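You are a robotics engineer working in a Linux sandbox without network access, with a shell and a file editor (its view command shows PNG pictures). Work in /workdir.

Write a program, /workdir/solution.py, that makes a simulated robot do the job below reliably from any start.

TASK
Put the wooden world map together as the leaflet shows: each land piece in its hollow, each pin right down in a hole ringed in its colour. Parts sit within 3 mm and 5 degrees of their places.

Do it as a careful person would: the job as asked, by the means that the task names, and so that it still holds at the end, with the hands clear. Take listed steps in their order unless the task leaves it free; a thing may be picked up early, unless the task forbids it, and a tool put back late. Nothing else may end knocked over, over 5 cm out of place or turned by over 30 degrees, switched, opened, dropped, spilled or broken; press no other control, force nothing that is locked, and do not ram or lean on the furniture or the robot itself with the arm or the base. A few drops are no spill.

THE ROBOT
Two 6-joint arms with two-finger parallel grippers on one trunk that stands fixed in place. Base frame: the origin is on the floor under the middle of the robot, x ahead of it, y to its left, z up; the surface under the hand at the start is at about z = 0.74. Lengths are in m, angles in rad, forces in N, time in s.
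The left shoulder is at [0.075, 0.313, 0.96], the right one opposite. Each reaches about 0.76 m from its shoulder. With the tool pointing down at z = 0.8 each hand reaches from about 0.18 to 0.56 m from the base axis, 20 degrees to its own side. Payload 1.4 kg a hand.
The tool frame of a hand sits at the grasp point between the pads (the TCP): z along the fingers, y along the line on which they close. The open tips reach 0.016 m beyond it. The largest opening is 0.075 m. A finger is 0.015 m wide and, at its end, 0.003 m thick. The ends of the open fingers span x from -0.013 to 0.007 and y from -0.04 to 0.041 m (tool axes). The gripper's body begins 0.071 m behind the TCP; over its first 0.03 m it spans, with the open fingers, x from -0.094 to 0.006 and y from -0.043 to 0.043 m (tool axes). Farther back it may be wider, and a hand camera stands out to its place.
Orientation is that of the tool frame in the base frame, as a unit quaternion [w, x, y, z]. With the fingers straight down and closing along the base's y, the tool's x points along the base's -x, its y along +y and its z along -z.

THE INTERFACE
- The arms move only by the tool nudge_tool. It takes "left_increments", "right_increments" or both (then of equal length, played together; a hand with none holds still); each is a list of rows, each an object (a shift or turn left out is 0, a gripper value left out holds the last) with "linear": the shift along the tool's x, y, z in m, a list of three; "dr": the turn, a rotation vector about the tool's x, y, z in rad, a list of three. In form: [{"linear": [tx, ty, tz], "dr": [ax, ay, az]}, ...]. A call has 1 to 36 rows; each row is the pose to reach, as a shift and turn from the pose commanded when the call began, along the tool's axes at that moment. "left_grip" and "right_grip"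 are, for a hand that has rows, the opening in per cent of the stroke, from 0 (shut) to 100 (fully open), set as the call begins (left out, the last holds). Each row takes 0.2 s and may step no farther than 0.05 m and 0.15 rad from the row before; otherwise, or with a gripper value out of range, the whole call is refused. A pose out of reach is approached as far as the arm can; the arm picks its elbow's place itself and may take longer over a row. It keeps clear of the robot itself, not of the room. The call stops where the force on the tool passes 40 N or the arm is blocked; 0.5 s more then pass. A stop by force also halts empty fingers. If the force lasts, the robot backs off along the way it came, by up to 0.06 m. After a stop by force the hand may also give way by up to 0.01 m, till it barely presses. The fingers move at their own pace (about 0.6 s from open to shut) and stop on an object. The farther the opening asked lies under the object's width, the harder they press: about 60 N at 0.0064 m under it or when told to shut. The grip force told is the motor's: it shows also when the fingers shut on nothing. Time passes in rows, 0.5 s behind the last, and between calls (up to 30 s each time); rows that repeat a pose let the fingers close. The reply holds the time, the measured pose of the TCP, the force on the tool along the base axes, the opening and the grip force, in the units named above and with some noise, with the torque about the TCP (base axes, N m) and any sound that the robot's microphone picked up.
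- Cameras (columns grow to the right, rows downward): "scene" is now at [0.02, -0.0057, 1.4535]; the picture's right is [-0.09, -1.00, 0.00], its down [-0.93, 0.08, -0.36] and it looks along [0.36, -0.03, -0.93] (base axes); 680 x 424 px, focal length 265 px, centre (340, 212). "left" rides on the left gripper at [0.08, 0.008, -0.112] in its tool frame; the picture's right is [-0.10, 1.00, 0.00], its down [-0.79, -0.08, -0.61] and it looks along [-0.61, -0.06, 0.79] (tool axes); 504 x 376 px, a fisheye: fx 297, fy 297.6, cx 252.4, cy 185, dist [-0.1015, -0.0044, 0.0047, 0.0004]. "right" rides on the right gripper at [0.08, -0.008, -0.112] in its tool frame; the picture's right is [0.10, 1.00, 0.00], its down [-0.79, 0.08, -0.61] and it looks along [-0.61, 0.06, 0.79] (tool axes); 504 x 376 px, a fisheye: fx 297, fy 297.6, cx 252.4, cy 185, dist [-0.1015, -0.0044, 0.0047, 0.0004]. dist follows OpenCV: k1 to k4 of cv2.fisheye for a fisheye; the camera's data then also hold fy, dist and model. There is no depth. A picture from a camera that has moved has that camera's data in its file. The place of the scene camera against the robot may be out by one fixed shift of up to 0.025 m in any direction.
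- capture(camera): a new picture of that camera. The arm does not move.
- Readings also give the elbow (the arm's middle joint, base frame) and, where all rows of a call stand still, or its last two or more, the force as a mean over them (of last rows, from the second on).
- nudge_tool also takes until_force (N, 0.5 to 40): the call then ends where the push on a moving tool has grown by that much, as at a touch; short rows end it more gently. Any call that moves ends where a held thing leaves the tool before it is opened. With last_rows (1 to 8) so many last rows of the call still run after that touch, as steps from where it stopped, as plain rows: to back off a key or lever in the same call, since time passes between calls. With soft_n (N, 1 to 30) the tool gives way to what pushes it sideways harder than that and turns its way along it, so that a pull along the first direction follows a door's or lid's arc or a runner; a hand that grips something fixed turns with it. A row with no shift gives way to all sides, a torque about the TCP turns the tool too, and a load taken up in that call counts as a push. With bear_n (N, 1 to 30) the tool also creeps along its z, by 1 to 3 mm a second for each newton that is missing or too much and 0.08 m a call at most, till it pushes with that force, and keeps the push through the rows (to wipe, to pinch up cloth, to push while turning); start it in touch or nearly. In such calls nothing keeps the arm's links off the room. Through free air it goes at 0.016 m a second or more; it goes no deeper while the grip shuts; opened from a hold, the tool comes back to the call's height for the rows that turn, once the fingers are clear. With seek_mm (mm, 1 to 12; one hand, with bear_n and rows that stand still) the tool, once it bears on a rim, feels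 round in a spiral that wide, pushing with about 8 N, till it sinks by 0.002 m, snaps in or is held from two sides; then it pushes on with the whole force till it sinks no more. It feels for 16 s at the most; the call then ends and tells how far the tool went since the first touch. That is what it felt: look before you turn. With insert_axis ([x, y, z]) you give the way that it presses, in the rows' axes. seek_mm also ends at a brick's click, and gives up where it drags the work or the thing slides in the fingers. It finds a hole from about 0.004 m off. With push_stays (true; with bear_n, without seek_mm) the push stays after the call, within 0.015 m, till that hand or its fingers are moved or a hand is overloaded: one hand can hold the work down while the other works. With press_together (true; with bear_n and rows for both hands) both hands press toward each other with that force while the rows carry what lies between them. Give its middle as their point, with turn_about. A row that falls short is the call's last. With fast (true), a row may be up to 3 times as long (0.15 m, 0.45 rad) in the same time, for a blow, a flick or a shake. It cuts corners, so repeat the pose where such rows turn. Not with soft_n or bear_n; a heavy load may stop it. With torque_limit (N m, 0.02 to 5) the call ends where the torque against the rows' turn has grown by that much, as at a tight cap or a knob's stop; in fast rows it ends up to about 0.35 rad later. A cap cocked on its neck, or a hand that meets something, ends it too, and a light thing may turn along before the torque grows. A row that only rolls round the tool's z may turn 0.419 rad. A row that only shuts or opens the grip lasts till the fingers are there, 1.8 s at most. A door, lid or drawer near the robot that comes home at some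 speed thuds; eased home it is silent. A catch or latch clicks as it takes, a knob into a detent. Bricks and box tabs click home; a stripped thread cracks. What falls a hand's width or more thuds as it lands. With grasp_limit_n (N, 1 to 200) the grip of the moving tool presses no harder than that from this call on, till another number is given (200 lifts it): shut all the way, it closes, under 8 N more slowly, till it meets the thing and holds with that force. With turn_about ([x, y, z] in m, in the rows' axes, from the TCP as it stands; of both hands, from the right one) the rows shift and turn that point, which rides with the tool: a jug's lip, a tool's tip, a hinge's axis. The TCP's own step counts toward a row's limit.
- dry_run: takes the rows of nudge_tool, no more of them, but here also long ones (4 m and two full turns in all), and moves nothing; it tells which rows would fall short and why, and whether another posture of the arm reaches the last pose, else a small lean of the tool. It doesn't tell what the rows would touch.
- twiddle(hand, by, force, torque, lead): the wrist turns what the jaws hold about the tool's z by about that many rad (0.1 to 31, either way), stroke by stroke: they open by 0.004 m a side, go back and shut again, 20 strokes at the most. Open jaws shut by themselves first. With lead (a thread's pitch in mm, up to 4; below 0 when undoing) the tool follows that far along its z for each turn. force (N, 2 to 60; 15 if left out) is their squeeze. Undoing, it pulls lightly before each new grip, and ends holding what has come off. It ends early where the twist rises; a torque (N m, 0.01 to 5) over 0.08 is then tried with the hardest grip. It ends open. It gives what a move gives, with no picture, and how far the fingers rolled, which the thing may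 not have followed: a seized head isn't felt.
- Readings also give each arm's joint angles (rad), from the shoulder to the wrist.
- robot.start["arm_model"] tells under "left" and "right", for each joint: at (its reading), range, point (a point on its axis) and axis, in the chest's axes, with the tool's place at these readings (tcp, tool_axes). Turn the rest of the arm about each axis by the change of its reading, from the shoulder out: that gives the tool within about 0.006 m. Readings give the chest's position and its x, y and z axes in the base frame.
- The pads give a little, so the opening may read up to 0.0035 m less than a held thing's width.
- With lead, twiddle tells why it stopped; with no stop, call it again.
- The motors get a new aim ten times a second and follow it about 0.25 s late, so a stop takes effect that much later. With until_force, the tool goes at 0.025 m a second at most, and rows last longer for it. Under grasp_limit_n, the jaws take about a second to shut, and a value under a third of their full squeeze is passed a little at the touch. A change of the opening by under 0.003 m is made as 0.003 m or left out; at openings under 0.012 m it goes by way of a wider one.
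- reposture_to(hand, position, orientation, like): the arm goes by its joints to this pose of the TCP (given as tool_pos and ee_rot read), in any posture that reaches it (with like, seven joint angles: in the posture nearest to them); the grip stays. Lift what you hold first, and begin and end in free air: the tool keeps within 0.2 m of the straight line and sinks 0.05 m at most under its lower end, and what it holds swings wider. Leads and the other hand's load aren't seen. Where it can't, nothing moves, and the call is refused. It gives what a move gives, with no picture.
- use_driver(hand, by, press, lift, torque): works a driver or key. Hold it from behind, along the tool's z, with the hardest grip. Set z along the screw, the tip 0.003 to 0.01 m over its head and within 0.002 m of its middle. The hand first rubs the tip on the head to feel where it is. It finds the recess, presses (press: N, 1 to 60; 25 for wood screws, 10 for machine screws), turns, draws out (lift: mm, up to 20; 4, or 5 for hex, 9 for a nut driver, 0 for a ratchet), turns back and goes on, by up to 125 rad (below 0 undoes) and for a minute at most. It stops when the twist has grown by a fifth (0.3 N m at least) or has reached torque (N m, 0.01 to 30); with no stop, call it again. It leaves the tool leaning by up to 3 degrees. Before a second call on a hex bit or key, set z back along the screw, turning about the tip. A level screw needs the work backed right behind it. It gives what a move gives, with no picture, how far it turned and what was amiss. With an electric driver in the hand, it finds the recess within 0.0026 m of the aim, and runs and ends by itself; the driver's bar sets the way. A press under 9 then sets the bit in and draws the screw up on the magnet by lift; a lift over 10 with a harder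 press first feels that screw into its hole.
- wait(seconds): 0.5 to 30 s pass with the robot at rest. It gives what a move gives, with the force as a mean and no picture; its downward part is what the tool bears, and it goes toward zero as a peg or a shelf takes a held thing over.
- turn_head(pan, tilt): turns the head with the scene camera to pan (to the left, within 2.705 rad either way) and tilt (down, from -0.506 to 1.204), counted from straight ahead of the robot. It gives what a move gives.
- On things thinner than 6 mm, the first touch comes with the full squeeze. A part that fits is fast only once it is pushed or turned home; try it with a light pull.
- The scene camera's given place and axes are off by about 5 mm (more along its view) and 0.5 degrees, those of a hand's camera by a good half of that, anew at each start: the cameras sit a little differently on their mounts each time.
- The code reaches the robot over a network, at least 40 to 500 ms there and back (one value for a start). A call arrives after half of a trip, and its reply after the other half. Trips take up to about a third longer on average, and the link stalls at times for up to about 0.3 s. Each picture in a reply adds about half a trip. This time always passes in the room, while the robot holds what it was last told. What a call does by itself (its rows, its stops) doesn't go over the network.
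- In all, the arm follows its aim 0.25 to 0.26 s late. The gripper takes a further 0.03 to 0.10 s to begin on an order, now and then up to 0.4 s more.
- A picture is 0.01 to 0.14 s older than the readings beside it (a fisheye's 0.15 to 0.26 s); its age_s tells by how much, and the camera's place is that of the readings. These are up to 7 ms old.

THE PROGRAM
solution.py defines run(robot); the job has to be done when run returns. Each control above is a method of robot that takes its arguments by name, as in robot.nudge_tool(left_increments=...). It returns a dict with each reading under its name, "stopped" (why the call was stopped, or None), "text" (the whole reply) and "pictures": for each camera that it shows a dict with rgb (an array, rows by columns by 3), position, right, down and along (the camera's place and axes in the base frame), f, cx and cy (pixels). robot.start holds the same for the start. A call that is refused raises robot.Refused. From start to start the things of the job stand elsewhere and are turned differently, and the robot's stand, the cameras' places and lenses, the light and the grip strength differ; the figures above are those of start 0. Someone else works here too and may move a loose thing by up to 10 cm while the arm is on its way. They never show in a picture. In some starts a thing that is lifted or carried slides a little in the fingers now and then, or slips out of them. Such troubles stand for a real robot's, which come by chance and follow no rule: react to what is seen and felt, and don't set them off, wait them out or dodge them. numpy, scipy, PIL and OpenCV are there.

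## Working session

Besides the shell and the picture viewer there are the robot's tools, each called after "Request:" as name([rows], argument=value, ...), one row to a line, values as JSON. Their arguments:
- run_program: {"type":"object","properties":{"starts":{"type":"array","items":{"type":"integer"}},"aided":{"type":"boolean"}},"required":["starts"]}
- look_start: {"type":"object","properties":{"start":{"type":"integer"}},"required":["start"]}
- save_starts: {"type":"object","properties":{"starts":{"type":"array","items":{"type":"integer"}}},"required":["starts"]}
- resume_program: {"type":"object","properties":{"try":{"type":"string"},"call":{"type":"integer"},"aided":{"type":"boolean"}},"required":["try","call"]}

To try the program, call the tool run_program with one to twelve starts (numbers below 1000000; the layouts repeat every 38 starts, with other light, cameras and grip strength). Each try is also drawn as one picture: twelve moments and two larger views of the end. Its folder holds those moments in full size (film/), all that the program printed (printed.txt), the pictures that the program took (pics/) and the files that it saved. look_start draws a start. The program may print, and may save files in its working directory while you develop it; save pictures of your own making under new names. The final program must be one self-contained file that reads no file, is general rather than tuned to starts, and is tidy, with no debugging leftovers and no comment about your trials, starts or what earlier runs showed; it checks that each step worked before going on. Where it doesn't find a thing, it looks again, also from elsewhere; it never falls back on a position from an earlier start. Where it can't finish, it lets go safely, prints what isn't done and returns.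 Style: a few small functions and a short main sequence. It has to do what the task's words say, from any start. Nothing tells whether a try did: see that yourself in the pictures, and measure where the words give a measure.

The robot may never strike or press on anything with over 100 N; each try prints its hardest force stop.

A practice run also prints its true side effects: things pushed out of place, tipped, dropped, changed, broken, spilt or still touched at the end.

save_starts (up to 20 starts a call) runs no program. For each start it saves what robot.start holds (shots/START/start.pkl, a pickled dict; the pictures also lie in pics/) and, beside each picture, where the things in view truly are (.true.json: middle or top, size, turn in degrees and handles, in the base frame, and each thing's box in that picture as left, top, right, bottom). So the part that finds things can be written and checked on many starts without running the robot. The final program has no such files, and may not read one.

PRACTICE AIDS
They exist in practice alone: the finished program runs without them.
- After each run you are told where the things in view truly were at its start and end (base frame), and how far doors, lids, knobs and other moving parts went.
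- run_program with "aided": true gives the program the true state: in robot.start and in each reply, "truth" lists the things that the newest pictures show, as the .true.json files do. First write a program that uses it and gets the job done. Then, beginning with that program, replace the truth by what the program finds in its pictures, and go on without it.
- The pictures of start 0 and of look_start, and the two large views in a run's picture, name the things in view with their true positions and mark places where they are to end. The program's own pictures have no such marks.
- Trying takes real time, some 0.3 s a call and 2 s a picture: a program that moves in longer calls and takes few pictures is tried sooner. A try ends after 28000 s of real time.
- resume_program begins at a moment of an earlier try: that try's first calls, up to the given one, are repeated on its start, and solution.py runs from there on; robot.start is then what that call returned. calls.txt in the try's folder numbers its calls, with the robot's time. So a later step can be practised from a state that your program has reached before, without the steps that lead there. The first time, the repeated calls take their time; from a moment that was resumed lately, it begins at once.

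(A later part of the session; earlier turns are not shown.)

```bash
cd /workdir; python3 -c "
import json,pickle
for s in range(38):
    try: d=json.load(open(f'shots/{s}/pics/000_scene.true.json'))
    except: continue
    st=pickle.load(open(f'shots/{s}/start.pkl','rb'))
    print('---',s, st['left_tool_pos'], st['right_tool_pos'], st['head pan, tilt'], st['pictures']['scene']['position'], st['pictures']['scene']['f'], st['pictures']['left']['f'], st['chest position'])
    print('  '+'; '.join('%s %.3f %.3f %d'%(t['name'].replace(' piece','').replace(' map pin','').replace('map ',''),*t['centre'][:2],t['yaw']) for t in d['things']), set(t['foot_top_z'][0] for t in d['things']))
"
```

```text
--- 0 [0.2333, 0.4921, 0.9973] [0.2656, -0.0679, 0.9928] [-0.087, 1.201] [ 0.02   -0.0057  1.4535] 264.8 297.0 [0.0002, -0.0, 0.9599]
  board 0.381 -0.069 -86; north america 0.271 0.289 -88; south america 0.314 0.430 88; greenland 0.434 0.226 136; africa 0.442 -0.410 -102; europe 0.541 -0.574 114; asia 0.283 -0.436 -84; australia 0.673 -0.391 46; blue 0.515 0.307 -56; green 0.535 0.277 -56; blue 0.545 0.327 -56; green 0.565 0.298 -56; leaflet 0.642 -0.064 -85 {0.74, 0.746}
--- 1 [0.2565, 0.472, 0.9596] [0.3204, -0.0913, 0.9603] [-0.271, 1.04] [ 0.0326 -0.0219  1.4654] 322.3 297.0 [0.0002, -0.0001, 0.9598]
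  board 0.382 -0.115 -96; north america 0.375 0.226 -100; south america 0.498 0.358 -55; greenland 0.470 0.168 129; africa 0.419 -0.442 -77; europe 0.488 -0.606 161; asia 0.252 -0.447 -88; australia 0.533 -0.443 180; blue 0.556 0.234 -62; green 0.573 0.202 -62; red 0.590 0.170 -62; yellow 0.607 0.139 -62; blue 0.587 0.251 -62; green 0.604 0.219 -62; red 0.621 0.187 -62; yellow 0.639 0.156 -62 {0.74, 0.746}
--- 2 [0.2185, 0.5079, 0.9612] [0.2645, -0.0639, 0.988] [-0.11, 1.129] [ 0.0269 -0.008   1.4585] 340.3 297.0 [-0.0001, 0.0, 0.96]
  board 0.391 -0.034 -89; north america 0.344 0.330 -86; south america 0.499 0.463 71; greenland 0.445 0.301 -91; africa 0.432 -0.359 -92; europe 0.573 -0.516 2; asia 0.278 -0.387 -105; australia 0.537 -0.383 20; blue 0.534 0.349 -73; green 0.545 0.314 -73; red 0.556 0.280 -73; yellow 0.566 0.246 -73; blue 0.569 0.359 -73; green 0.579 0.325 -73; red 0.590 0.291 -73; yellow 0.600 0.256 -73 {0.74, 0.746}
--- 3 [0.2718, 0.4515, 0.9596] [0.3038, -0.1365, 1.0046] [-0.349, 1.124] [ 0.0234 -0.0252  1.4589] 270.2 297.0 [0.0002, -0.0001, 0.96]
  board 0.375 -0.157 -90; north america 0.251 0.213 -76; south america 0.380 0.260 -170; greenland 0.350 0.141 -81; africa 0.460 -0.459 3; europe 0.523 -0.593 138; asia 0.287 -0.580 -107; australia 0.628 -0.423 -169; blue 0.549 0.241 -127; green 0.527 0.212 -127; red 0.505 0.184 -127; yellow 0.483 0.155 -127; blue 0.577 0.219 -127; green 0.555 0.190 -127; red 0.534 0.162 -127; yellow 0.512 0.133 -127 {0.74, 0.746}
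--- 4 [0.1903, 0.525, 1.0243] [0.2722, 0.0028, 0.9603] [-0.049, 1.201] [ 0.0202 -0.0033  1.4535] 304.0 297.0 [-0.0001, -0.0, 0.96]
  board 0.342 0.015 -83; north america 0.247 0.386 -68; south america 0.358 0.515 19; greenland 0.503 0.236 168; africa 0.560 -0.172 -171; europe 0.550 -0.363 93; asia 0.348 -0.351 -112; australia 0.647 -0.328 -39; blue 0.467 0.454 -90; green 0.466 0.418 -90; red 0.466 0.382 -90; yellow 0.466 0.346 -90; blue 0.503 0.453 -90; green 0.502 0.417 -90; red 0.502 0.381 -90; yellow 0.502 0.345 -90 {0.74, 0.746}
--- 5 [0.2678, 0.456, 0.9585] [0.3114, -0.119, 0.9606] [-0.257, 1.189] [ 0.0192 -0.0172  1.4544] 282.7 297.0 [-0.0001, -0.0001, 0.9601]
  board 0.342 -0.150 -82; north america 0.219 0.218 -84; south america 0.370 0.272 85; greenland 0.409 0.165 172; africa 0.425 -0.468 -68; europe 0.624 -0.470 95; asia 0.286 -0.515 -91; australia 0.535 -0.525 -174; blue 0.528 0.234 -111; green 0.515 0.200 -111; red 0.502 0.166 -111; yellow 0.489 0.133 -111; blue 0.562 0.220 -111; green 0.548 0.187 -111; red 0.535 0.153 -111; yellow 0.522 0.120 -111 {0.74, 0.746}
--- 6 [0.2498, 0.4785, 1.0088] [0.3151, -0.1076, 0.9602] [-0.305, 1.201] [ 0.0172 -0.0199  1.4536] 326.8 297.0 [0.0, -0.0001, 0.96]
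  board 0.325 -0.128 -93; north america 0.282 0.222 -88; south america 0.261 0.348 108; greenland 0.420 0.219 -59; africa 0.417 -0.450 -94; europe 0.473 -0.607 12; asia 0.251 -0.480 -91; australia 0.562 -0.380 -10; blue 0.548 0.294 -114; green 0.534 0.262 -114; red 0.519 0.229 -114; yellow 0.504 0.196 -114; blue 0.581 0.280 -114; green 0.567 0.247 -114; red 0.552 0.214 -114; yellow 0.537 0.181 -114 {0.74, 0.746}
--- 7 [0.3272, 0.2218, 0.9926] [0.2643, -0.0749, 1.0181] [-0.45, 0.967] [ 0.0332 -0.0383  1.4716] 267.1 297.0 [-0.0, -0.0, 0.96]
  board 0.374 -0.057 -94; north america 0.311 0.270 -92; south america 0.435 0.315 -82; greenland 0.460 0.230 -18; africa 0.440 -0.436 77; europe 0.306 -0.572 14; asia 0.259 -0.423 -101; australia 0.564 -0.355 0; blue 0.566 0.309 -103; green 0.558 0.274 -103; red 0.550 0.239 -103; yellow 0.542 0.204 -103; blue 0.601 0.301 -103; green 0.593 0.266 -103; red 0.585 0.231 -103; yellow 0.627 0.199 -94 {0.74, 0.746, 0.739}
--- 8 [0.2494, 0.4763, 0.9604] [0.3043, -0.1344, 0.9606] [-0.126, 1.134] [ 0.0262 -0.0091  1.4581] 303.0 297.0 [0.0002, 0.0001, 0.9602]
  board 0.380 -0.101 -82; north america 0.227 0.218 -71; south america 0.355 0.431 122; greenland 0.364 0.212 115; africa 0.435 -0.409 77; europe 0.482 -0.523 -88; asia 0.299 -0.500 -81; australia 0.577 -0.444 12; blue 0.358 0.287 3; green 0.539 0.242 -85; red 0.542 0.206 -85; yellow 0.545 0.171 -85; blue 0.572 0.281 -85; green 0.575 0.245 -85; red 0.578 0.209 -85; yellow 0.581 0.173 -85 {0.74, 0.746}
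--- 9 [0.2554, 0.4702, 0.9601] [0.2577, -0.0897, 1.0143] [-0.258, 1.141] [ 0.0237 -0.0184  1.4576] 290.8 297.0 [-0.0, 0.0, 0.9602]
  board 0.362 -0.128 -93; north america 0.244 0.255 -93; south america 0.333 0.380 -101; greenland 0.405 0.214 130; africa 0.364 -0.435 -76; europe 0.546 -0.539 -155; asia 0.229 -0.484 -92; australia 0.533 -0.451 -116; blue 0.519 0.252 -82; green 0.523 0.216 -82; yellow 0.509 0.148 6; leaflet 0.637 -0.143 -98; pin holder 0.544 0.201 -82 {0.74, 0.746, 0.739}
--- 10 [0.265, 0.4623, 0.9601] [0.3, -0.1434, 1.0144] [-0.346, 1.171] [ 0.0192 -0.0235  1.4556] 277.5 297.0 [-0.0001, 0.0001, 0.96]
  board 0.336 -0.155 -91; north america 0.214 0.189 -101; south america 0.296 0.328 86; greenland 0.333 0.187 -55; africa 0.436 -0.459 -69; europe 0.325 -0.635 -177; asia 0.196 -0.543 -86; australia 0.558 -0.549 101; blue 0.459 0.259 -99; green 0.454 0.223 -99; red 0.448 0.188 -99; yellow 0.443 0.152 -99; blue 0.495 0.253 -99; green 0.489 0.218 -99; red 0.484 0.182 -99; yellow 0.478 0.147 -99 {0.74, 0.746}
--- 11 [0.2289, 0.4998, 0.9605] [0.3191, -0.0912, 0.961] [-0.227, 1.073] [ 0.0306 -0.0176  1.4627] 315.7 297.0 [0.0, -0.0001, 0.96]
  board 0.338 -0.024 89; north america 0.263 0.328 -83; south america 0.416 0.387 -116; greenland 0.394 0.269 121; africa 0.425 -0.332 -91; europe 0.518 -0.503 142; asia 0.276 -0.388 -92; australia 0.556 -0.400 126; blue 0.524 0.282 -73; green 0.535 0.248 -73; red 0.546 0.213 -73; yellow 0.556 0.179 -73; blue 0.559 0.293 -73; green 0.569 0.258 -73; red 0.580 0.224 -73; yellow 0.591 0.190 -73 {0.74, 0.746}
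--- 12 [0.2969, 0.1554, 0.9893] [0.2531, -0.1053, 1.0138] [-0.223, 1.115] [ 0.0268 -0.0165  1.4596] 323.4 297.0 [0.0001, 0.0001, 0.9599]
  board 0.322 -0.122 -91; north america 0.271 0.207 -90; south america 0.298 0.382 -101; greenland 0.427 0.213 34; africa 0.349 -0.470 -76; europe 0.317 -0.641 -115; asia 0.186 -0.503 -100; australia 0.459 -0.495 136; blue 0.580 0.240 -77; green 0.588 0.205 -77; red 0.596 0.169 -77; yellow 0.604 0.134 -77; blue 0.615 0.248 -77; green 0.623 0.213 -77; red 0.631 0.178 -77; yellow 0.639 0.143 -77 {0.74, 0.746}
--- 13 [0.2473, 0.4796, 0.9866] [0.3184, -0.0978, 0.9604] [-0.291, 1.164] [ 0.0209 -0.0201  1.4561] 287.2 297.0 [-0.0001, -0.0001, 0.96]
  board 0.379 -0.119 -89; north america 0.247 0.201 -78; south america 0.429 0.387 17; greenland 0.383 0.198 93; africa 0.440 -0.448 -86; europe 0.486 -0.566 65; asia 0.283 -0.477 -78; australia 0.590 -0.330 66; blue 0.459 0.293 -83; green 0.463 0.257 -83; red 0.468 0.221 -83; yellow 0.472 0.186 -83; blue 0.495 0.297 -83; green 0.499 0.262 -83; red 0.503 0.226 -83; yellow 0.508 0.190 -83 {0.74, 0.746}
--- 14 [0.2718, 0.4515, 0.9816] [0.3368, -0.2055, 0.9606] [-0.288, 1.201] [ 0.0175 -0.0188  1.4536] 328.3 297.0 [0.0001, 0.0, 0.96]
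  board 0.379 -0.163 -89; north america 0.217 0.201 -99; south america 0.381 0.247 103; greenland 0.364 0.148 -70; africa 0.395 -0.488 -80; europe 0.424 -0.617 -43; asia 0.266 -0.534 -84; australia 0.504 -0.470 -57; blue 0.539 0.205 -65; green 0.554 0.172 -65; red 0.569 0.139 -65; yellow 0.584 0.107 -65; blue 0.572 0.220 -65; green 0.587 0.187 -65; red 0.602 0.154 -65; yellow 0.617 0.122 -65 {0.74, 0.746}
--- 15 [0.3603, 0.3169, 0.9601] [0.2675, -0.0502, 0.9605] [-0.026, 1.068] [ 0.0329 -0.0022  1.4631] 287.0 297.0 [0.0001, 0.0001, 0.9599]
  board 0.410 -0.006 -86; north america 0.314 0.303 -83; south america 0.373 0.440 113; greenland 0.445 0.303 -150; africa 0.515 -0.341 -87; europe 0.592 -0.494 -178; asia 0.365 -0.382 -87; australia 0.637 -0.323 113; blue 0.517 0.419 -86; green 0.519 0.383 -86; red 0.522 0.347 -86; yellow 0.524 0.311 -86; blue 0.553 0.421 -86; green 0.555 0.385 -86; red 0.558 0.349 -86; yellow 0.560 0.313 -86 {0.74, 0.746}
--- 16 [0.2908, 0.266, 1.0177] [0.2962, -0.4066, 0.9585] [-0.103, 1.201] [ 0.0199 -0.0068  1.4535] 261.9 297.0 [0.0, 0.0, 0.9599]
  board 0.312 -0.049 -91; north america 0.199 0.300 -81; south america 0.424 0.457 -86; greenland 0.374 0.228 24; africa 0.373 -0.349 -80; europe 0.463 -0.472 -38; asia 0.227 -0.419 -94; australia 0.562 -0.356 51; blue 0.475 0.377 -91; green 0.474 0.341 -91; red 0.473 0.305 -91; yellow 0.472 0.269 -91; blue 0.511 0.376 -91; green 0.510 0.340 -91; red 0.509 0.304 -91; yellow 0.508 0.268 -91 {0.74, 0.746}
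--- 17 [0.2311, 0.4938, 1.0152] [0.2625, -0.0712, 0.9934] [-0.122, 1.126] [ 0.027  -0.0089  1.4588] 335.4 297.0 [0.0001, 0.0001, 0.96]
  board 0.325 -0.067 -89; north america 0.230 0.274 -91; south america 0.405 0.411 -38; greenland 0.336 0.238 -49; africa 0.351 -0.380 -85; europe 0.294 -0.529 -134; asia 0.187 -0.447 -97; australia 0.510 -0.387 -80; blue 0.409 0.301 -38; green 0.487 0.277 -96; red 0.484 0.241 -96; yellow 0.437 0.202 96; blue 0.527 0.309 -96; green 0.523 0.273 -96; red 0.519 0.238 -96; yellow 0.516 0.202 -96 {0.74, 0.746, 0.738}
--- 18 [0.2612, 0.4638, 0.9915] [0.2973, -0.1524, 1.0108] [-0.4, 1.098] [ 0.0243 -0.0296  1.4608] 315.1 297.0 [-0.0001, 0.0001, 0.9599]
  board 0.323 -0.134 84; north america 0.235 0.252 -84; south america 0.364 0.336 -24; greenland 0.336 0.155 -59; africa 0.346 -0.429 -95; europe 0.397 -0.536 -99; asia 0.172 -0.521 -93; australia 0.542 -0.438 -15; blue 0.480 0.260 -94; green 0.478 0.224 -94; red 0.475 0.188 -94; yellow 0.473 0.152 -94; blue 0.516 0.258 -94; green 0.514 0.222 -94; red 0.511 0.186 -94; yellow 0.508 0.150 -94 {0.74, 0.746}
--- 19 [0.2603, 0.4655, 0.9597] [0.3142, -0.1084, 0.9603] [-0.241, 1.038] [ 0.0333 -0.0196  1.4655] 329.0 297.0 [-0.0001, 0.0001, 0.9599]
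  board 0.316 -0.112 -93; north america 0.265 0.241 -86; south america 0.420 0.315 -109; greenland 0.510 0.084 15; africa 0.378 -0.428 -97; europe 0.369 -0.579 131; asia 0.242 -0.466 -97; australia 0.499 -0.436 -24; blue 0.564 0.258 -91; green 0.563 0.222 -91; red 0.563 0.186 -91; yellow 0.563 0.150 -91; blue 0.600 0.257 -91; green 0.599 0.221 -91; red 0.599 0.185 -91; yellow 0.599 0.149 -91 {0.74, 0.746}
--- 20 [0.3331, 0.2864, 1.0145] [0.2711, -0.0243, 0.9606] [0.065, 1.098] [0.0301 0.0049 1.4608] 330.1 297.0 [0.0001, -0.0001, 0.96]
  board 0.396 0.017 -91; north america 0.223 0.339 -86; south america 0.340 0.500 -22; greenland 0.327 0.336 -83; africa 0.502 -0.275 -78; europe 0.526 -0.447 111; asia 0.294 -0.371 -89; australia 0.643 -0.367 -100; blue 0.564 0.346 -84; green 0.567 0.310 -84; red 0.571 0.274 -84; yellow 0.429 0.311 -148; blue 0.600 0.349 -84; green 0.603 0.313 -84; red 0.607 0.278 -84; yellow 0.412 0.375 -18 {0.74, 0.746}
--- 21 [0.2622, 0.465, 0.9603] [0.2988, -0.1474, 1.0125] [-0.133, 1.014] [ 0.0371 -0.0111  1.4675] 325.1 297.0 [0.0, 0.0001, 0.9599]
  board 0.351 -0.159 -95; north america 0.340 0.162 -87; south america 0.331 0.309 -140; greenland 0.449 0.169 -83; africa 0.442 -0.489 -65; europe 0.474 -0.635 44; asia 0.284 -0.512 -88; australia 0.554 -0.403 -56; blue 0.531 0.270 -98; green 0.526 0.234 -98; red 0.521 0.198 -98; yellow 0.516 0.163 -98; blue 0.567 0.264 -98; green 0.562 0.229 -98; red 0.557 0.193 -98; yellow 0.551 0.158 -98 {0.74, 0.746}
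--- 22 [0.2653, 0.5828, 0.9608] [0.2685, -0.0428, 0.9606] [-0.052, 1.178] [ 0.0224 -0.0036  1.455 ] 261.6 297.0 [0.0, -0.0001, 0.96]
  board 0.311 -0.039 -92; north america 0.226 0.319 -99; south america 0.293 0.461 78; greenland 0.362 0.283 159; africa 0.375 -0.361 -81; europe 0.494 -0.540 105; asia 0.230 -0.451 -88; australia 0.581 -0.340 -102; blue 0.465 0.347 -100; green 0.459 0.312 -100; red 0.453 0.276 -100; yellow 0.407 0.261 -32; blue 0.500 0.341 -100; green 0.495 0.306 -100; red 0.489 0.270 -100; yellow 0.483 0.235 -100 {0.74, 0.746, 0.738}
--- 23 [0.3557, 0.2565, 0.9605] [0.2855, -0.428, 0.9821] [-0.072, 1.093] [ 0.0305 -0.0055  1.4612] 300.0 297.0 [-0.0001, 0.0, 0.96]
  board 0.446 -0.063 -95; north america 0.312 0.272 -99; south america 0.450 0.394 -174; greenland 0.440 0.266 -68; africa 0.473 -0.413 -92; europe 0.491 -0.514 9; asia 0.287 -0.430 -87; australia 0.752 -0.268 150; blue 0.544 0.323 -94; green 0.541 0.287 -94; red 0.539 0.251 -94; yellow 0.537 0.215 -94; blue 0.580 0.320 -94; green 0.577 0.284 -94; red 0.575 0.248 -94; yellow 0.573 0.213 -94 {0.74, 0.746}
--- 24 [0.2039, 0.5172, 1.0151] [0.2715, -0.0322, 0.9606] [-0.216, 0.998] [ 0.0372 -0.0184  1.4688] 270.7 297.0 [-0.0, 0.0001, 0.9601]
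  board 0.428 0.043 -85; north america 0.298 0.351 -70; south america 0.557 0.540 -115; greenland 0.445 0.320 -152; africa 0.553 -0.269 -78; europe 0.529 -0.376 -179; asia 0.369 -0.366 -97; australia 0.635 -0.059 -30; blue 0.443 0.377 174; green 0.561 0.354 -88; red 0.562 0.318 -88; yellow 0.564 0.282 -88; blue 0.596 0.391 -88; green 0.597 0.355 -88; red 0.598 0.319 -88 {0.74, 0.746}
--- 25 [0.2633, 0.4638, 1.0095] [0.3137, -0.1155, 0.9612] [-0.168, 1.1] [ 0.0289 -0.0128  1.4606] 274.6 297.0 [-0.0, 0.0003, 0.9601]
  board 0.342 -0.150 -91; north america 0.315 0.185 -100; south america 0.390 0.341 -103; greenland 0.565 0.063 125; africa 0.446 -0.465 -100; europe 0.451 -0.655 -50; asia 0.280 -0.506 -101; australia 0.586 -0.457 -119; blue 0.551 0.285 -83; green 0.555 0.250 -83; red 0.559 0.214 -83; yellow 0.563 0.178 -83; blue 0.587 0.290 -83; green 0.591 0.254 -83; red 0.595 0.218 -83 {0.74, 0.746}
--- 26 [0.2686, 0.4521, 1.0104] [0.3518, -0.1774, 0.9603] [-0.187, 1.096] [ 0.0291 -0.0142  1.461 ] 321.8 297.0 [-0.0, 0.0, 0.9599]
  board 0.312 -0.169 -89; north america 0.204 0.166 -83; south america 0.225 0.302 68; greenland 0.429 0.116 -82; africa 0.389 -0.469 -90; europe 0.402 -0.616 -35; asia 0.221 -0.523 -96; australia 0.511 -0.443 175; blue 0.393 0.183 57; green 0.500 0.205 -75; red 0.510 0.171 -75; yellow 0.519 0.136 -75; blue 0.526 0.250 -75; green 0.535 0.215 -75; red 0.545 0.180 -75; yellow 0.554 0.145 -75 {0.74, 0.746}
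--- 27 [0.2616, 0.4653, 0.9969] [0.2518, -0.103, 1.013] [-0.283, 1.131] [ 0.0241 -0.0204  1.4583] 272.7 297.0 [0.0001, -0.0001, 0.9599]
  board 0.363 -0.160 -84; north america 0.239 0.196 -81; south america 0.267 0.332 103; greenland 0.378 0.190 -77; africa 0.437 -0.468 -114; europe 0.517 -0.667 43; asia 0.290 -0.522 -90; australia 0.550 -0.430 -72; blue 0.462 0.252 -85; green 0.465 0.216 -85; red 0.468 0.180 -85; yellow 0.525 0.059 -42; blue 0.498 0.255 -85; green 0.501 0.219 -85; red 0.504 0.183 -85; pin holder 0.485 0.200 -85 {0.74, 0.746}
--- 28 [0.3481, 0.1898, 0.9606] [0.308, -0.1272, 0.9609] [-0.293, 1.169] [ 0.0205 -0.0201  1.4557] 279.7 297.0 [-0.0001, -0.0, 0.9599]
  board 0.340 -0.140 -86; north america 0.212 0.192 -80; south america 0.335 0.279 -122; greenland 0.357 0.143 112; africa 0.435 -0.445 -78; europe 0.504 -0.609 106; asia 0.270 -0.530 -86; australia 0.604 -0.413 166; blue 0.454 0.272 -92; green 0.453 0.236 -92; red 0.451 0.200 -92; yellow 0.450 0.164 -92; blue 0.490 0.270 -92; green 0.489 0.234 -92; red 0.487 0.198 -92; yellow 0.486 0.162 -92 {0.74, 0.746}
--- 29 [0.3454, 0.311, 0.96] [0.2996, -0.3985, 0.9578] [0.003, 1.086] [3.1400e-02 3.0000e-04 1.4617e+00] 311.6 297.0 [-0.0002, -0.0001, 0.96]
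  board 0.367 -0.003 -92; north america 0.277 0.368 -84; south america 0.406 0.497 -83; greenland 0.406 0.306 68; africa 0.429 -0.297 -81; europe 0.558 -0.405 -17; asia 0.286 -0.383 -102; australia 0.575 -0.252 -110; blue 0.501 0.373 -89; green 0.501 0.337 -89; red 0.502 0.301 -89; yellow 0.502 0.265 -89; blue 0.537 0.373 -89; green 0.537 0.337 -89; red 0.538 0.301 -89; yellow 0.538 0.265 -89 {0.74, 0.746}
--- 30 [0.2937, 0.158, 0.9816] [0.3136, -0.1132, 0.9606] [-0.351, 1.175] [ 0.0186 -0.0237  1.4553] 254.9 297.0 [0.0, -0.0001, 0.9599]
  board 0.299 -0.073 -92; north america 0.229 0.306 -89; south america 0.354 0.326 55; greenland 0.320 0.216 57; africa 0.378 -0.415 -91; europe 0.441 -0.615 138; asia 0.216 -0.473 -103; australia 0.532 -0.452 67; blue 0.562 0.254 -84; green 0.566 0.218 -84; red 0.570 0.182 -84; yellow 0.574 0.146 -84; blue 0.598 0.258 -84; green 0.602 0.222 -84; red 0.606 0.186 -84; yellow 0.610 0.150 -84 {0.74, 0.746}
--- 31 [0.2581, 0.5891, 0.9621] [0.299, -0.4041, 0.9593] [-0.061, 1.175] [ 0.0227 -0.0042  1.4553] 330.2 297.0 [0.0001, -0.0001, 0.96]
  board 0.400 -0.031 -86; north america 0.263 0.346 -70; south america 0.241 0.470 -75; greenland 0.390 0.301 -112; africa 0.474 -0.325 -70; europe 0.568 -0.431 -163; asia 0.328 -0.387 -85; australia 0.702 -0.263 -68; blue 0.513 0.384 -89; green 0.513 0.348 -89; red 0.514 0.312 -89; yellow 0.514 0.277 -89; blue 0.549 0.385 -89; green 0.549 0.349 -89; red 0.550 0.313 -89; yellow 0.550 0.277 -89 {0.74, 0.746}
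--- 32 [0.28, 0.4415, 0.9604] [0.3516, -0.178, 0.9601] [-0.363, 1.201] [ 0.0159 -0.0236  1.4536] 316.4 297.0 [-0.0001, -0.0001, 0.96]
  board 0.363 -0.188 -94; north america 0.291 0.158 88; south america 0.414 0.307 -86; greenland 0.426 0.096 -97; africa 0.465 -0.538 -76; europe 0.362 -0.656 81; asia 0.246 -0.523 -92; australia 0.531 -0.413 -17; blue 0.515 0.202 -92; green 0.513 0.166 -92; red 0.512 0.130 -92; yellow 0.511 0.094 -92; blue 0.551 0.200 -92; green 0.549 0.164 -92; red 0.548 0.128 -92; yellow 0.546 0.092 -92 {0.74, 0.746}
--- 33 [0.2292, 0.6048, 0.9617] [0.3059, -0.3803, 0.9585] [0.283, 1.103] [0.0267 0.0212 1.4604] 272.2 297.0 [0.0001, 0.0, 0.96]
  board 0.441 0.025 -88; north america 0.289 0.376 -88; south america 0.406 0.426 -79; greenland 0.430 0.342 92; africa 0.490 -0.289 -89; europe 0.548 -0.465 9; asia 0.355 -0.335 -80; australia 0.702 -0.262 -116; blue 0.495 0.432 -83; green 0.499 0.396 -83; red 0.504 0.360 -83; yellow 0.508 0.324 -83; blue 0.531 0.436 -83; green 0.535 0.400 -83; red 0.539 0.364 -83; yellow 0.543 0.329 -83 {0.74, 0.746}
--- 34 [0.2576, 0.4681, 0.9599] [0.2967, -0.1534, 0.9878] [-0.351, 0.958] [ 0.0372 -0.0304  1.4724] 284.2 297.0 [-0.0001, 0.0001, 0.96]
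  board 0.440 -0.128 -91; north america 0.357 0.211 -88; south america 0.484 0.324 -3; greenland 0.490 0.222 103; africa 0.422 -0.429 -84; europe 0.390 -0.593 177; asia 0.273 -0.516 -93; australia 0.485 -0.547 -167; blue 0.593 0.246 -96; green 0.589 0.210 -96; red 0.585 0.174 -96; yellow 0.581 0.138 -96; blue 0.629 0.242 -96; green 0.625 0.206 -96 {0.74, 0.746}
--- 35 [0.2621, 0.4636, 0.9588] [0.3017, -0.1436, 0.9606] [-0.405, 1.11] [ 0.023  -0.0297  1.4599] 262.2 297.0 [-0.0001, -0.0001, 0.9599]
  board 0.296 -0.148 -95; north america 0.209 0.239 -81; south america 0.348 0.318 136; greenland 0.316 0.158 -73; africa 0.352 -0.496 -98; europe 0.494 -0.526 125; asia 0.159 -0.497 -88; australia 0.460 -0.376 97; blue 0.449 0.258 -97; green 0.444 0.223 -97; red 0.440 0.187 -97; yellow 0.435 0.151 -97; blue 0.484 0.254 -97; green 0.480 0.218 -97; red 0.475 0.183 -97; yellow 0.471 0.147 -97 {0.74, 0.746}
--- 36 [0.3325, 0.2999, 0.991] [0.3051, -0.3851, 0.9905] [0.066, 1.105] [0.0294 0.005  1.4603] 283.9 297.0 [-0.0001, 0.0002, 0.96]
  board 0.415 0.018 -94; north america 0.294 0.384 -83; south america 0.285 0.544 -94; greenland 0.416 0.333 -1; africa 0.448 -0.294 -71; europe 0.577 -0.337 -97; asia 0.308 -0.369 -94; australia 0.747 -0.194 63; blue 0.487 0.420 -88; green 0.489 0.384 -88; red 0.490 0.348 -88; yellow 0.491 0.312 -88; blue 0.523 0.421 -88; green 0.524 0.385 -88; red 0.526 0.349 -88; yellow 0.527 0.313 -88 {0.74, 0.746}
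--- 37 [0.2816, 0.4321, 0.9909] [0.3403, -0.2011, 0.9606] [-0.485, 1.155] [ 0.0165 -0.033   1.4566] 351.8 297.0 [-0.0, 0.0, 0.9598]
  board 0.322 -0.206 -93; north america 0.254 0.163 -96; south america 0.379 0.250 83; greenland 0.392 0.071 -79; africa 0.339 -0.516 -83; europe 0.480 -0.554 -128; asia 0.184 -0.555 -102; australia 0.539 -0.455 -104; blue 0.505 0.218 -110; green 0.493 0.184 -110; red 0.480 0.150 -110; yellow 0.468 0.116 -110; blue 0.539 0.206 -110; green 0.526 0.172 -110; red 0.514 0.138 -110; yellow 0.502 0.104 -110 {0.74, 0.746}
```

```bash
cd /workdir; mkdir -p tools v; cat > tools/mont.py <<'E'
import sys, cv2, numpy as np
def mont(ims, cols, scale=1.0, labels=None):
    ims=[cv2.resize(i,None,fx=scale,fy=scale,interpolation=cv2.INTER_CUBIC if scale>1 else cv2.INTER_AREA) if scale!=1 else i.copy() for i in ims]
    h=max(i.shape[0] for i in ims); w=max(i.shape[1] for i in ims)
    rows=(len(ims)+cols-1)//cols
    out=np.zeros((rows*h,cols*w,3),np.uint8)
    for k,i in enumerate(ims):
        if i.ndim==2: i=cv2.cvtColor(i,cv2.COLOR_GRAY2BGR)
        if labels: cv2.putText(i,str(labels[k]),(3,14),cv2.FONT_HERSHEY_SIMPLEX,0.45,(0,255,255),1)
        out[k//cols*h:k//cols*h+i.shape[0],k%cols*w:k%cols*w+i.shape[1]]=i
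    return out
if __name__=='__main__':
    out,cols,scale=sys.argv[1],int(sys.argv[2]),float(sys.argv[3])
    fs=sys.argv[4:]
    cv2.imwrite(out,mont([cv2.imread(f) for f in fs],cols,scale,[f[-30:] for f in fs]))
E
python3 tools/mont.py v/m.png 3 1 $(for s in 7 8 9 11 16 17 23 24 36; do echo shots/$s/pics/000_scene.png; done)
```

```text
(no output)
```

View /workdir/v/m.png

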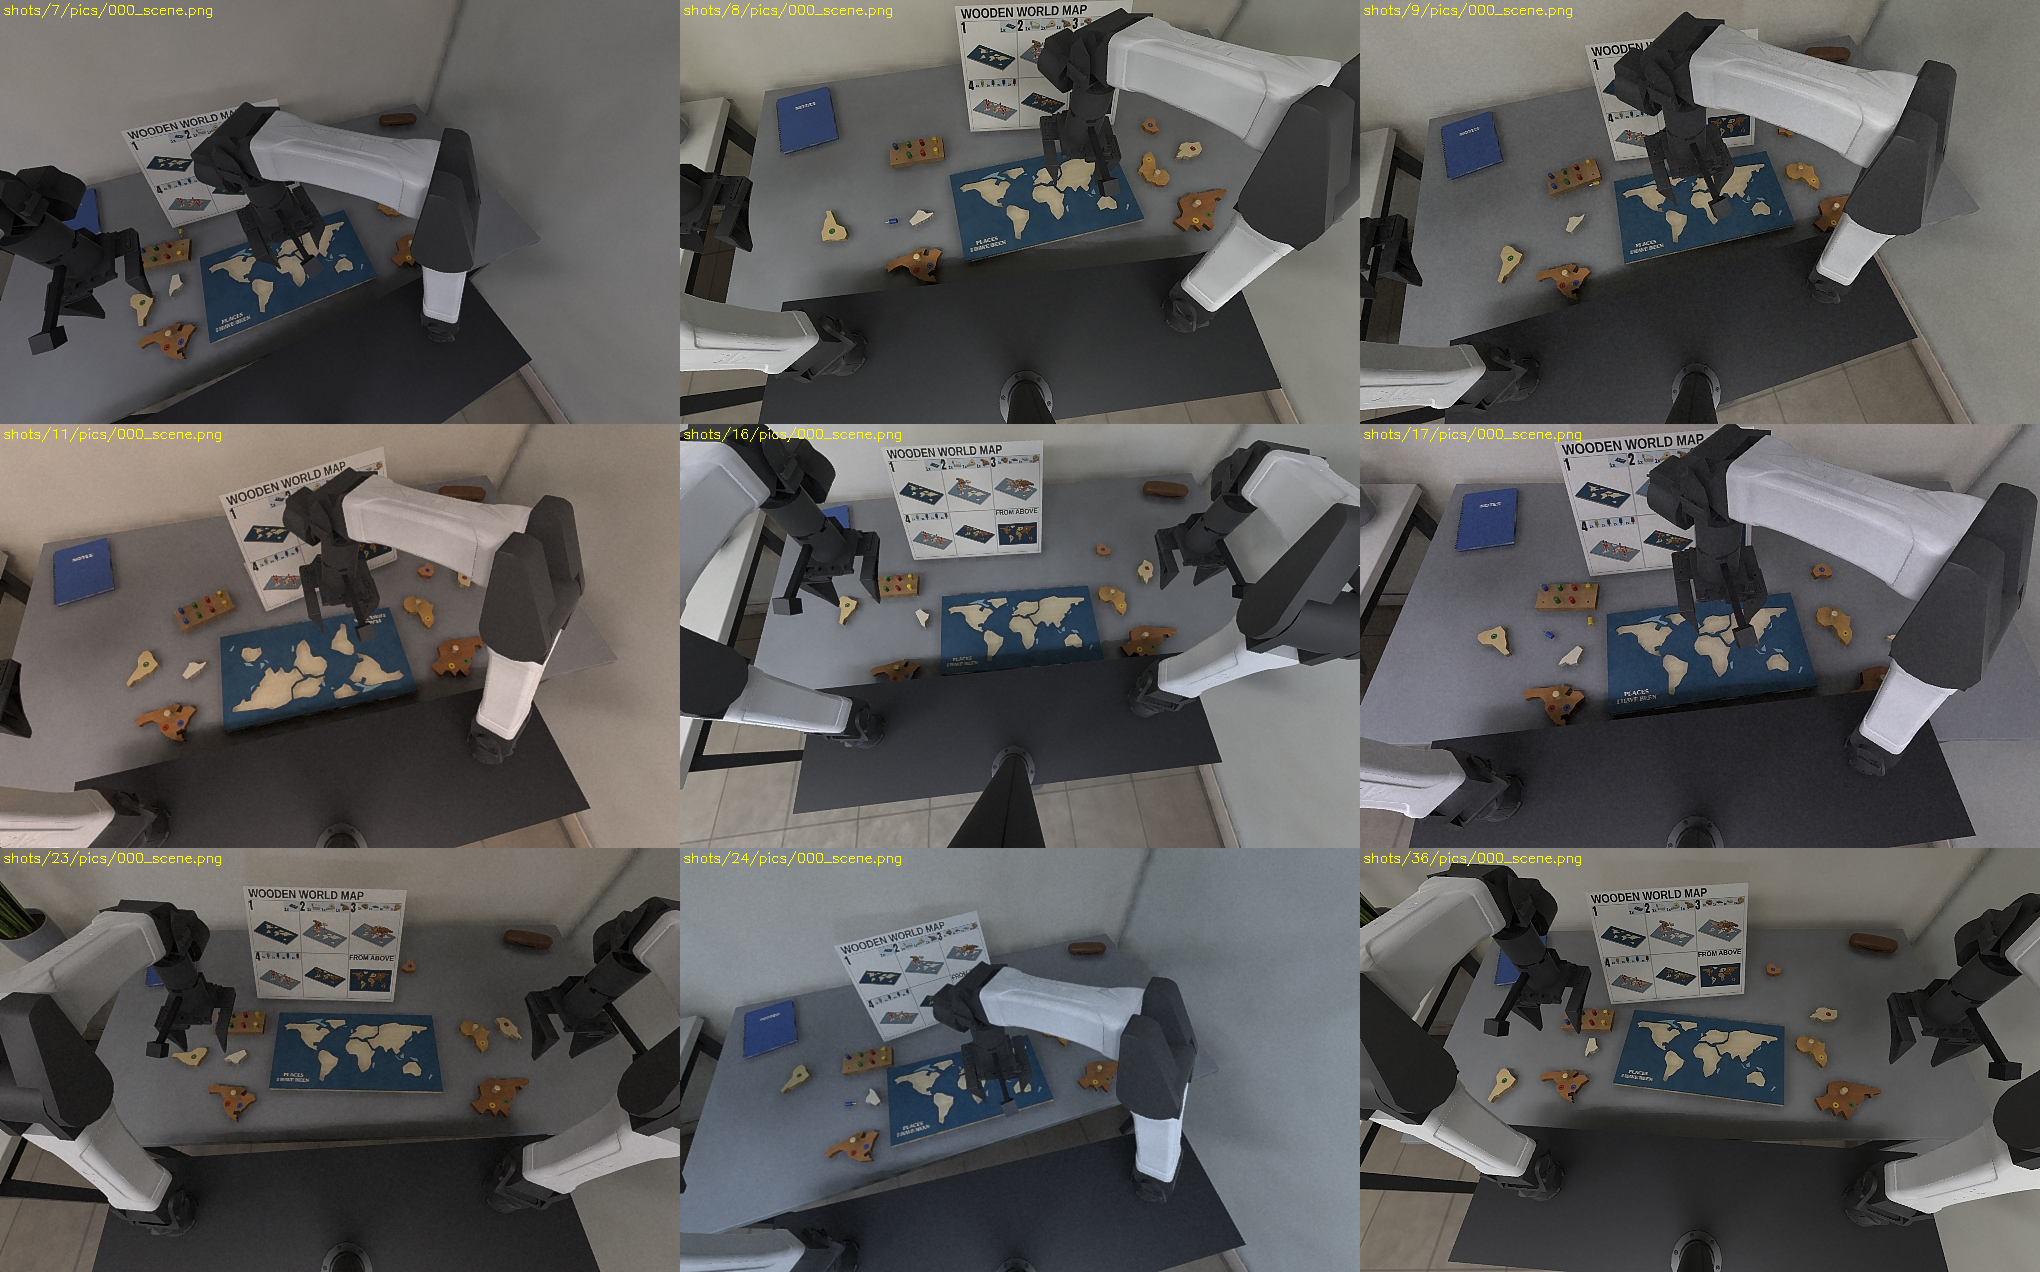

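```bash
cd /workdir; cat > tools/explib.py <<'E'
import numpy as np, time, pickle
from scipy.spatial.transform import Rotation as Rot
def quat(q): return Rot.from_quat([q[1],q[2],q[3],q[0]]).as_matrix()
def down(yaw, tilt=0.0):
    return Rot.from_euler('z',yaw).as_matrix()@np.diag([-1.,1,-1])@Rot.from_euler('y',tilt).as_matrix()
class Bot:
    def __init__(s, robot):
        s.r=robot; s.last=robot.start; s.log=[]
    def pose(s,h): return np.array(s.last[h+'_tool_pos']), quat(s.last[h+'_ee_rot'])
    def call(s,name,**k):
        out=getattr(s.r,name)(**k)
        if 'left_tool_pos' in out: s.last=out
        s.log.append((name,k,out))
        return out
    def move(s,h,p,R,step=0.03,turn=0.12,hold=0,**k):
        p0,R0=s.pose(h)
        d=R0.T@(np.array(p)-p0); w=Rot.from_matrix(R0.T@R).as_rotvec()
        n=int(max(1,np.ceil(np.linalg.norm(d)/step),np.ceil(np.linalg.norm(w)/turn)))
        rows=[{'linear':(d*i/n).tolist(),'dr':(w*i/n).tolist()} for i in range(1,n+1)]
        rows+=rows[-1:]*hold
        out=s.call('nudge_tool',**{h+'_increments':rows},**k)
        p1,R1=s.pose(h)
        print(h,'t',out['time_s'],'err mm',np.round((p1-p)*1000,1),'deg',np.round(np.degrees(Rot.from_matrix(R1@R.T).as_rotvec()),2),out['stopped'],list(out.get('pictures',{})),'F',out[h+'_ft_force'],'q',out[h+'_joint angles'])
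        return out
    def save(s,name='log.pkl'):
        pickle.dump((s.r.start,s.log),open(name,'wb'))
E
cat tools/explib.py > solution.py; cat >> solution.py <<'E'
def run(robot):
    b=Bot(robot)
    print(robot.start['truth'])
    print([k for k in dir(robot) if not k.startswith('_')])
    o=b.move('right',[0.36,-0.2,0.90],down(0.3,0))
    print(o['text']); print(o.keys())
    o=b.move('right',[0.42,-0.12,0.90],down(0.3,-0.8))
    o=b.call('capture',camera='right'); print(o['text']); print(o.keys())
    o=b.move('right',[0.48,-0.06,0.90],down(0.1,-0.9))
    o=b.call('capture',camera='right')
    o=b.move('right',[0.36,-0.06,0.95],down(0.,0.6))
    o=b.call('capture',camera='right')
    o=b.call('dry_run',right_increments=[{'linear':[-0.5,0,0],'dr':[0,0,0]}]); print(o)
    o=b.call('turn_head',pan=0.0,tilt=0.9); print(o['text'], o['pictures'].keys())
    b.save()
E
```

```text
(no output)
```

Request:
run_program(starts=[23], aided=true)

```text
start 23: the program ran to its end; ended at 10 s after 9 calls; force stops 0; side effects: none; picture: runs/004_start23/film.png
truly, at the start (base frame, m): map board middle [0.446, -0.063, 0.749], turned -95.0 degrees; north america piece middle [0.312, 0.272, 0.756], turned -99.0 degrees; south america piece middle [0.45, 0.394, 0.747], turned -174.0 degrees; greenland piece middle [0.44, 0.266, 0.747], turned -68.0 degrees; africa piece middle [0.473, -0.413, 0.756], turned -92.0 degrees; europe piece middle [0.491, -0.514, 0.747], turned 9.0 degrees; asia piece middle [0.287, -0.43, 0.756], turned -87.0 degrees; australia piece middle [0.752, -0.268, 0.747], turned 150.0 degrees; blue map pin middle [0.544, 0.323, 0.761], turned -94.0 degrees; green map pin middle [0.541, 0.287, 0.761], turned -94.0 degrees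; red map pin middle [0.539, 0.251, 0.761], turned -94.0 degrees; yellow map pin middle [0.537, 0.215, 0.761], turned -94.0 degrees; blue map pin middle [0.58, 0.32, 0.761], turned -94.0 degrees; green map pin middle [0.577, 0.284, 0.761], turned -94.0 degrees; red map pin middle [0.575, 0.248, 0.761], turned -94.0 degrees; yellow map pin middle [0.573, 0.213, 0.761], turned -94.0 degrees
truly, at the end (base frame, m): map board middle [0.446, -0.063, 0.749], turned -95.0 degrees; north america piece middle [0.312, 0.272, 0.756], turned -99.0 degrees; south america piece middle [0.45, 0.394, 0.747], turned -174.0 degrees; greenland piece middle [0.44, 0.266, 0.747], turned -68.0 degrees; africa piece middle [0.473, -0.413, 0.756], turned -92.0 degrees; europe piece middle [0.491, -0.514, 0.747], turned 9.0 degrees; asia piece middle [0.287, -0.43, 0.756], turned -87.0 degrees; blue map pin middle [0.544, 0.323, 0.761], turned -94.0 degrees; green map pin middle [0.541, 0.287, 0.761], turned -94.0 degrees; red map pin middle [0.539, 0.251, 0.761], turned -94.0 degrees; yellow map pin middle [0.537, 0.215, 0.761], turned -94.0 degrees; blue map pin middle [0.58, 0.32, 0.761], turned -94.0 degrees; green map pin middle [0.577, 0.284, 0.761], turned -94.0 degrees; red map pin middle [0.575, 0.248, 0.761], turned -94.0 degrees; yellow map pin middle [0.573, 0.213, 0.761], turned -94.0 degrees; pin holder middle [0.558, 0.268, 0.749], turned -94.0 degrees
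]}, {'name': 'africa piece', 'centre': [0.473, -0.413, 0.756], 'size': [0.081, 0.105, 0.032], 'yaw': -92.0, 'tilt': 0, 'foot_top_z': [0.74, 0.772]}, {'name': 'europe piece', 'centre': [0.491, -0.514, 0.747], 'size': [0.082, 0.05, 0.014], 'yaw': 9.0, 'tilt': 0, 'foot_top_z': [0.74, 0.754]}, {'name': 'asia piece', 'centre': [0.287, -0.43, 0.756], 'size': [0.172, 0.105, 0.032], 'yaw': -87.0, 'tilt': 0, 'foot_top_z': [0.74, 0.772]}, {'name': 'australia piece', 'centre': [0.752, -0.268, 0.747], 'size': [0.05, 0.042, 0.014], 'yaw': 150.0, 'tilt': 0, 'foot_top_z': [0.74, 0.754]}, {'name': 'blue map pin', 'centre': [0.544, 0.323, 0.761], 'size': [0.012, 0.012, 0.03], 'yaw': -94.0, 'tilt': 0, 'foot_top_z': [0.746, 0.776]}, {'name': 'green map pin', 'centre': [0.541, 0.287, 0.761], 'size': [0.012, 0.012, 0.03], 'yaw': -94.0, 'tilt': 0, 'foot_top_z': [0.746, 0.776]}, {'name': 'red map pin', 'centre': [0.539, 0.251, 0.761], 'size': [0.012, 0.012, 0.03], 'yaw': -94.0, 'tilt': 0, 'foot_top_z': [0.746, 0.776]}, {'name': 'yellow map pin', 'centre': [0.537, 0.215, 0.761], 'size': [0.012, 0.012, 0.03], 'yaw': -94.0, 'tilt': 0, 'foot_top_z': [0.746, 0.776]}, {'name': 'blue map pin', 'centre': [0.58, 0.32, 0.761], 'size': [0.012, 0.012, 0.03], 'yaw': -94.0, 'tilt': 0, 'foot_top_z': [0.746, 0.776]}, {'name': 'green map pin', 'centre': [0.577, 0.284, 0.761], 'size': [0.012, 0.012, 0.03], 'yaw': -94.0, 'tilt': 0, 'foot_top_z': [0.746, 0.776]}, {'name': 'red map pin', 'centre': [0.575, 0.248, 0.761], 'size': [0.012, 0.012, 0.03], 'yaw': -94.0, 'tilt': 0, 'foot_top_z': [0.746, 0.776]}, {'name': 'yellow map pin', 'centre': [0.573, 0.213, 0.761], 'size': [0.012, 0.012, 0.03], 'yaw': -94.0, 'tilt': 0, 'foot_top_z': [0.746, 0.776]}], 'pictures': {}}
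time_s: 9.6
left_tool_pos: [0.3559, 0.2567, 0.9605]
left_ee_rot: [0.005, -0.002, 1.0, 0.003]
left_ft_force: [0.5, 0.4, 0.1]
left_moment: [0.01, -0.02, 0.02]
left_width: 0.0749
left_grasp_force: 0.0
left_joint angles: [0.129, 0.264, 0.0, 1.604, 1.267, 1.576, 0.133]
left_elbow: [0.1481, 0.2891, 1.215]
right_tool_pos: [0.4091, -0.0535, 0.9318]
right_ee_rot: [-0.02, -0.017, 0.999, 0.021]
right_ft_force: [-1.8, -0.4, -0.6]
right_moment: [0.07, -0.13, 0.03]
right_width: 0.0749
right_grasp_force: 0.0
right_joint angles: [0.543, 0.848, 0.0, 0.822, 1.484, 1.515, 0.51]
right_elbow: [0.2468, -0.1871, 1.1351]
chest position: [-0.0001, 0.0, 0.96]
chest axes: [[1.0, 0.0, 0.0], [0.0, 1.0, 0.0], [0.0, 0.0, 1.0]]
head pan, tilt: [0.0, 0.902] dict_keys([])
```

```bash
cd /workdir; ls -R runs/004_start23 | head -50; cut -c1-420 runs/004_start23/printed.txt | grep -v "^left_\|^chest" | head -70; cat runs/004_start23/calls.txt | cut -c1-200
```

```text
runs/004_start23:
calls.txt
film
film.png
log.pkl
pics
printed.txt
solution.py

runs/004_start23/film:
00_0s.png
01_0s.png
02_0s.png
03_6s.png
04_6s.png
05_6s.png
06_6s.png
07_6s.png
08_6s.png
09_10s.png
10_10s.png
11_10s.png

runs/004_start23/pics:
000_left.json
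000_left.png
000_right.json
000_right.png
000_scene.json
000_scene.png
003_right.json
003_right.png
006_right.json
006_right.png
008_right.json
008_right.png
[{'name': 'map board', 'centre': [0.446, -0.063, 0.749], 'size': [0.45, 0.24, 0.019], 'yaw': -95.0, 'tilt': 0, 'foot_top_z': [0.74, 0.759]}, {'name': 'north america piece', 'centre': [0.312, 0.272, 0.756], 'size': [0.131, 0.09, 0.032], 'yaw': -99.0, 'tilt': 0, 'foot_top_z': [0.74, 0.772]}, {'name': 'south america piece', 'centre': [0.45, 0.394, 0.747], 'size': [0.055, 0.096, 0.014], 'yaw': -174.0, 'tilt': 0, 'foot_to
['Refused', 'start']
right t 2.4 err mm [-1.5 -0.1  0. ] deg [ 0.13 -0.1   0.06] None [] F [-4.2, -2.3, -1.4] q [0.319, 0.367, 0.0, 1.709, 1.065, 1.569, 0.019]
time_s: 2.4
right_tool_pos: [0.3585, -0.2001, 0.9]
right_ee_rot: [0.001, -0.15, 0.989, 0.001]
right_ft_force: [-4.2, -2.3, -1.4]
right_moment: [0.01, -0.01, 0.02]
right_width: 0.0749
right_grasp_force: 0.0
right_joint angles: [0.319, 0.367, 0.0, 1.709, 1.065, 1.569, 0.019]
right_elbow: [0.1691, -0.2641, 1.2062]
right joints allow a turn about the tool's z of: [2.094, -2.094]
head pan, tilt: [-0.072, 1.093]
dict_keys(['stopped', 'text', 'time_s', 'left_tool_pos', 'left_ee_rot', 'left_ft_force', 'left_moment', 'left_width', 'left_grasp_force', 'left_joint angles', 'left_elbow', 'right_tool_pos', 'right_ee_rot', 'right_ft_force', 'right_moment', 'right_width', 'right_grasp_force', 'right_joint angles', 'right_elbow', "right joints allow a turn about the tool's z of", 'chest position', 'chest axes', 'head pan, tilt', 'trut
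right t 4.4 err mm [ 1.9 -0.6 -1.6] deg [-0.49  0.57 -0.  ] None [] F [1.9, 0.3, 0.8] q [0.506, 0.099, 0.0, 2.222, 0.042, 1.719, 0.143]
taken
dict_keys(['stopped', 'text', 'taken', 'truth', 'pictures'])
right t 5.6 err mm [ 0.  -0.6  3.3] deg [ 0.45 -0.31 -0.04] None [] F [-1.9, -1.3, -0.1] q [0.623, 0.356, 0.0, 1.937, 0.01, 1.97, 0.347]
right t 8.3 err mm [ 48.2   7.4 -18.4] deg [  2.95 -32.08   1.28] None [] F [-5.0, -3.2, -0.8] q [0.546, 0.848, 0.0, 0.822, 1.484, 1.517, 0.51]
{'stopped': None, 'text': 'right hand would fall short: row 1 (row 1: joint 4 at its end (1 is at the shoulder); short by 0.497 m and 0.0 rad; no clear posture reaches the last pose from here)', 'right hand would fall short': 'row 1 (row 1: joint 4 at its end (1 is at the shoulder); short by 0.497 m and 0.0 rad; no clear posture reaches the last pose from here)', 'truth': [{'name': 'map board', 'centre': [0.446, -0.0
time_s: 9.6
right_tool_pos: [0.4091, -0.0535, 0.9318]
right_ee_rot: [-0.02, -0.017, 0.999, 0.021]
right_ft_force: [-1.8, -0.4, -0.6]
right_moment: [0.07, -0.13, 0.03]
right_width: 0.0749
right_grasp_force: 0.0
right_joint angles: [0.543, 0.848, 0.0, 0.822, 1.484, 1.515, 0.51]
right_elbow: [0.2468, -0.1871, 1.1351]
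head pan, tilt: [0.0, 0.902] dict_keys([])
1 2.4 s nudge_tool
2 4.4 s nudge_tool
3 4.4 s capture
4 5.6 s nudge_tool
5 5.7 s capture
6 8.3 s nudge_tool
7 8.3 s capture
8 8.4 s dry_run
9 9.6 s turn_head
```

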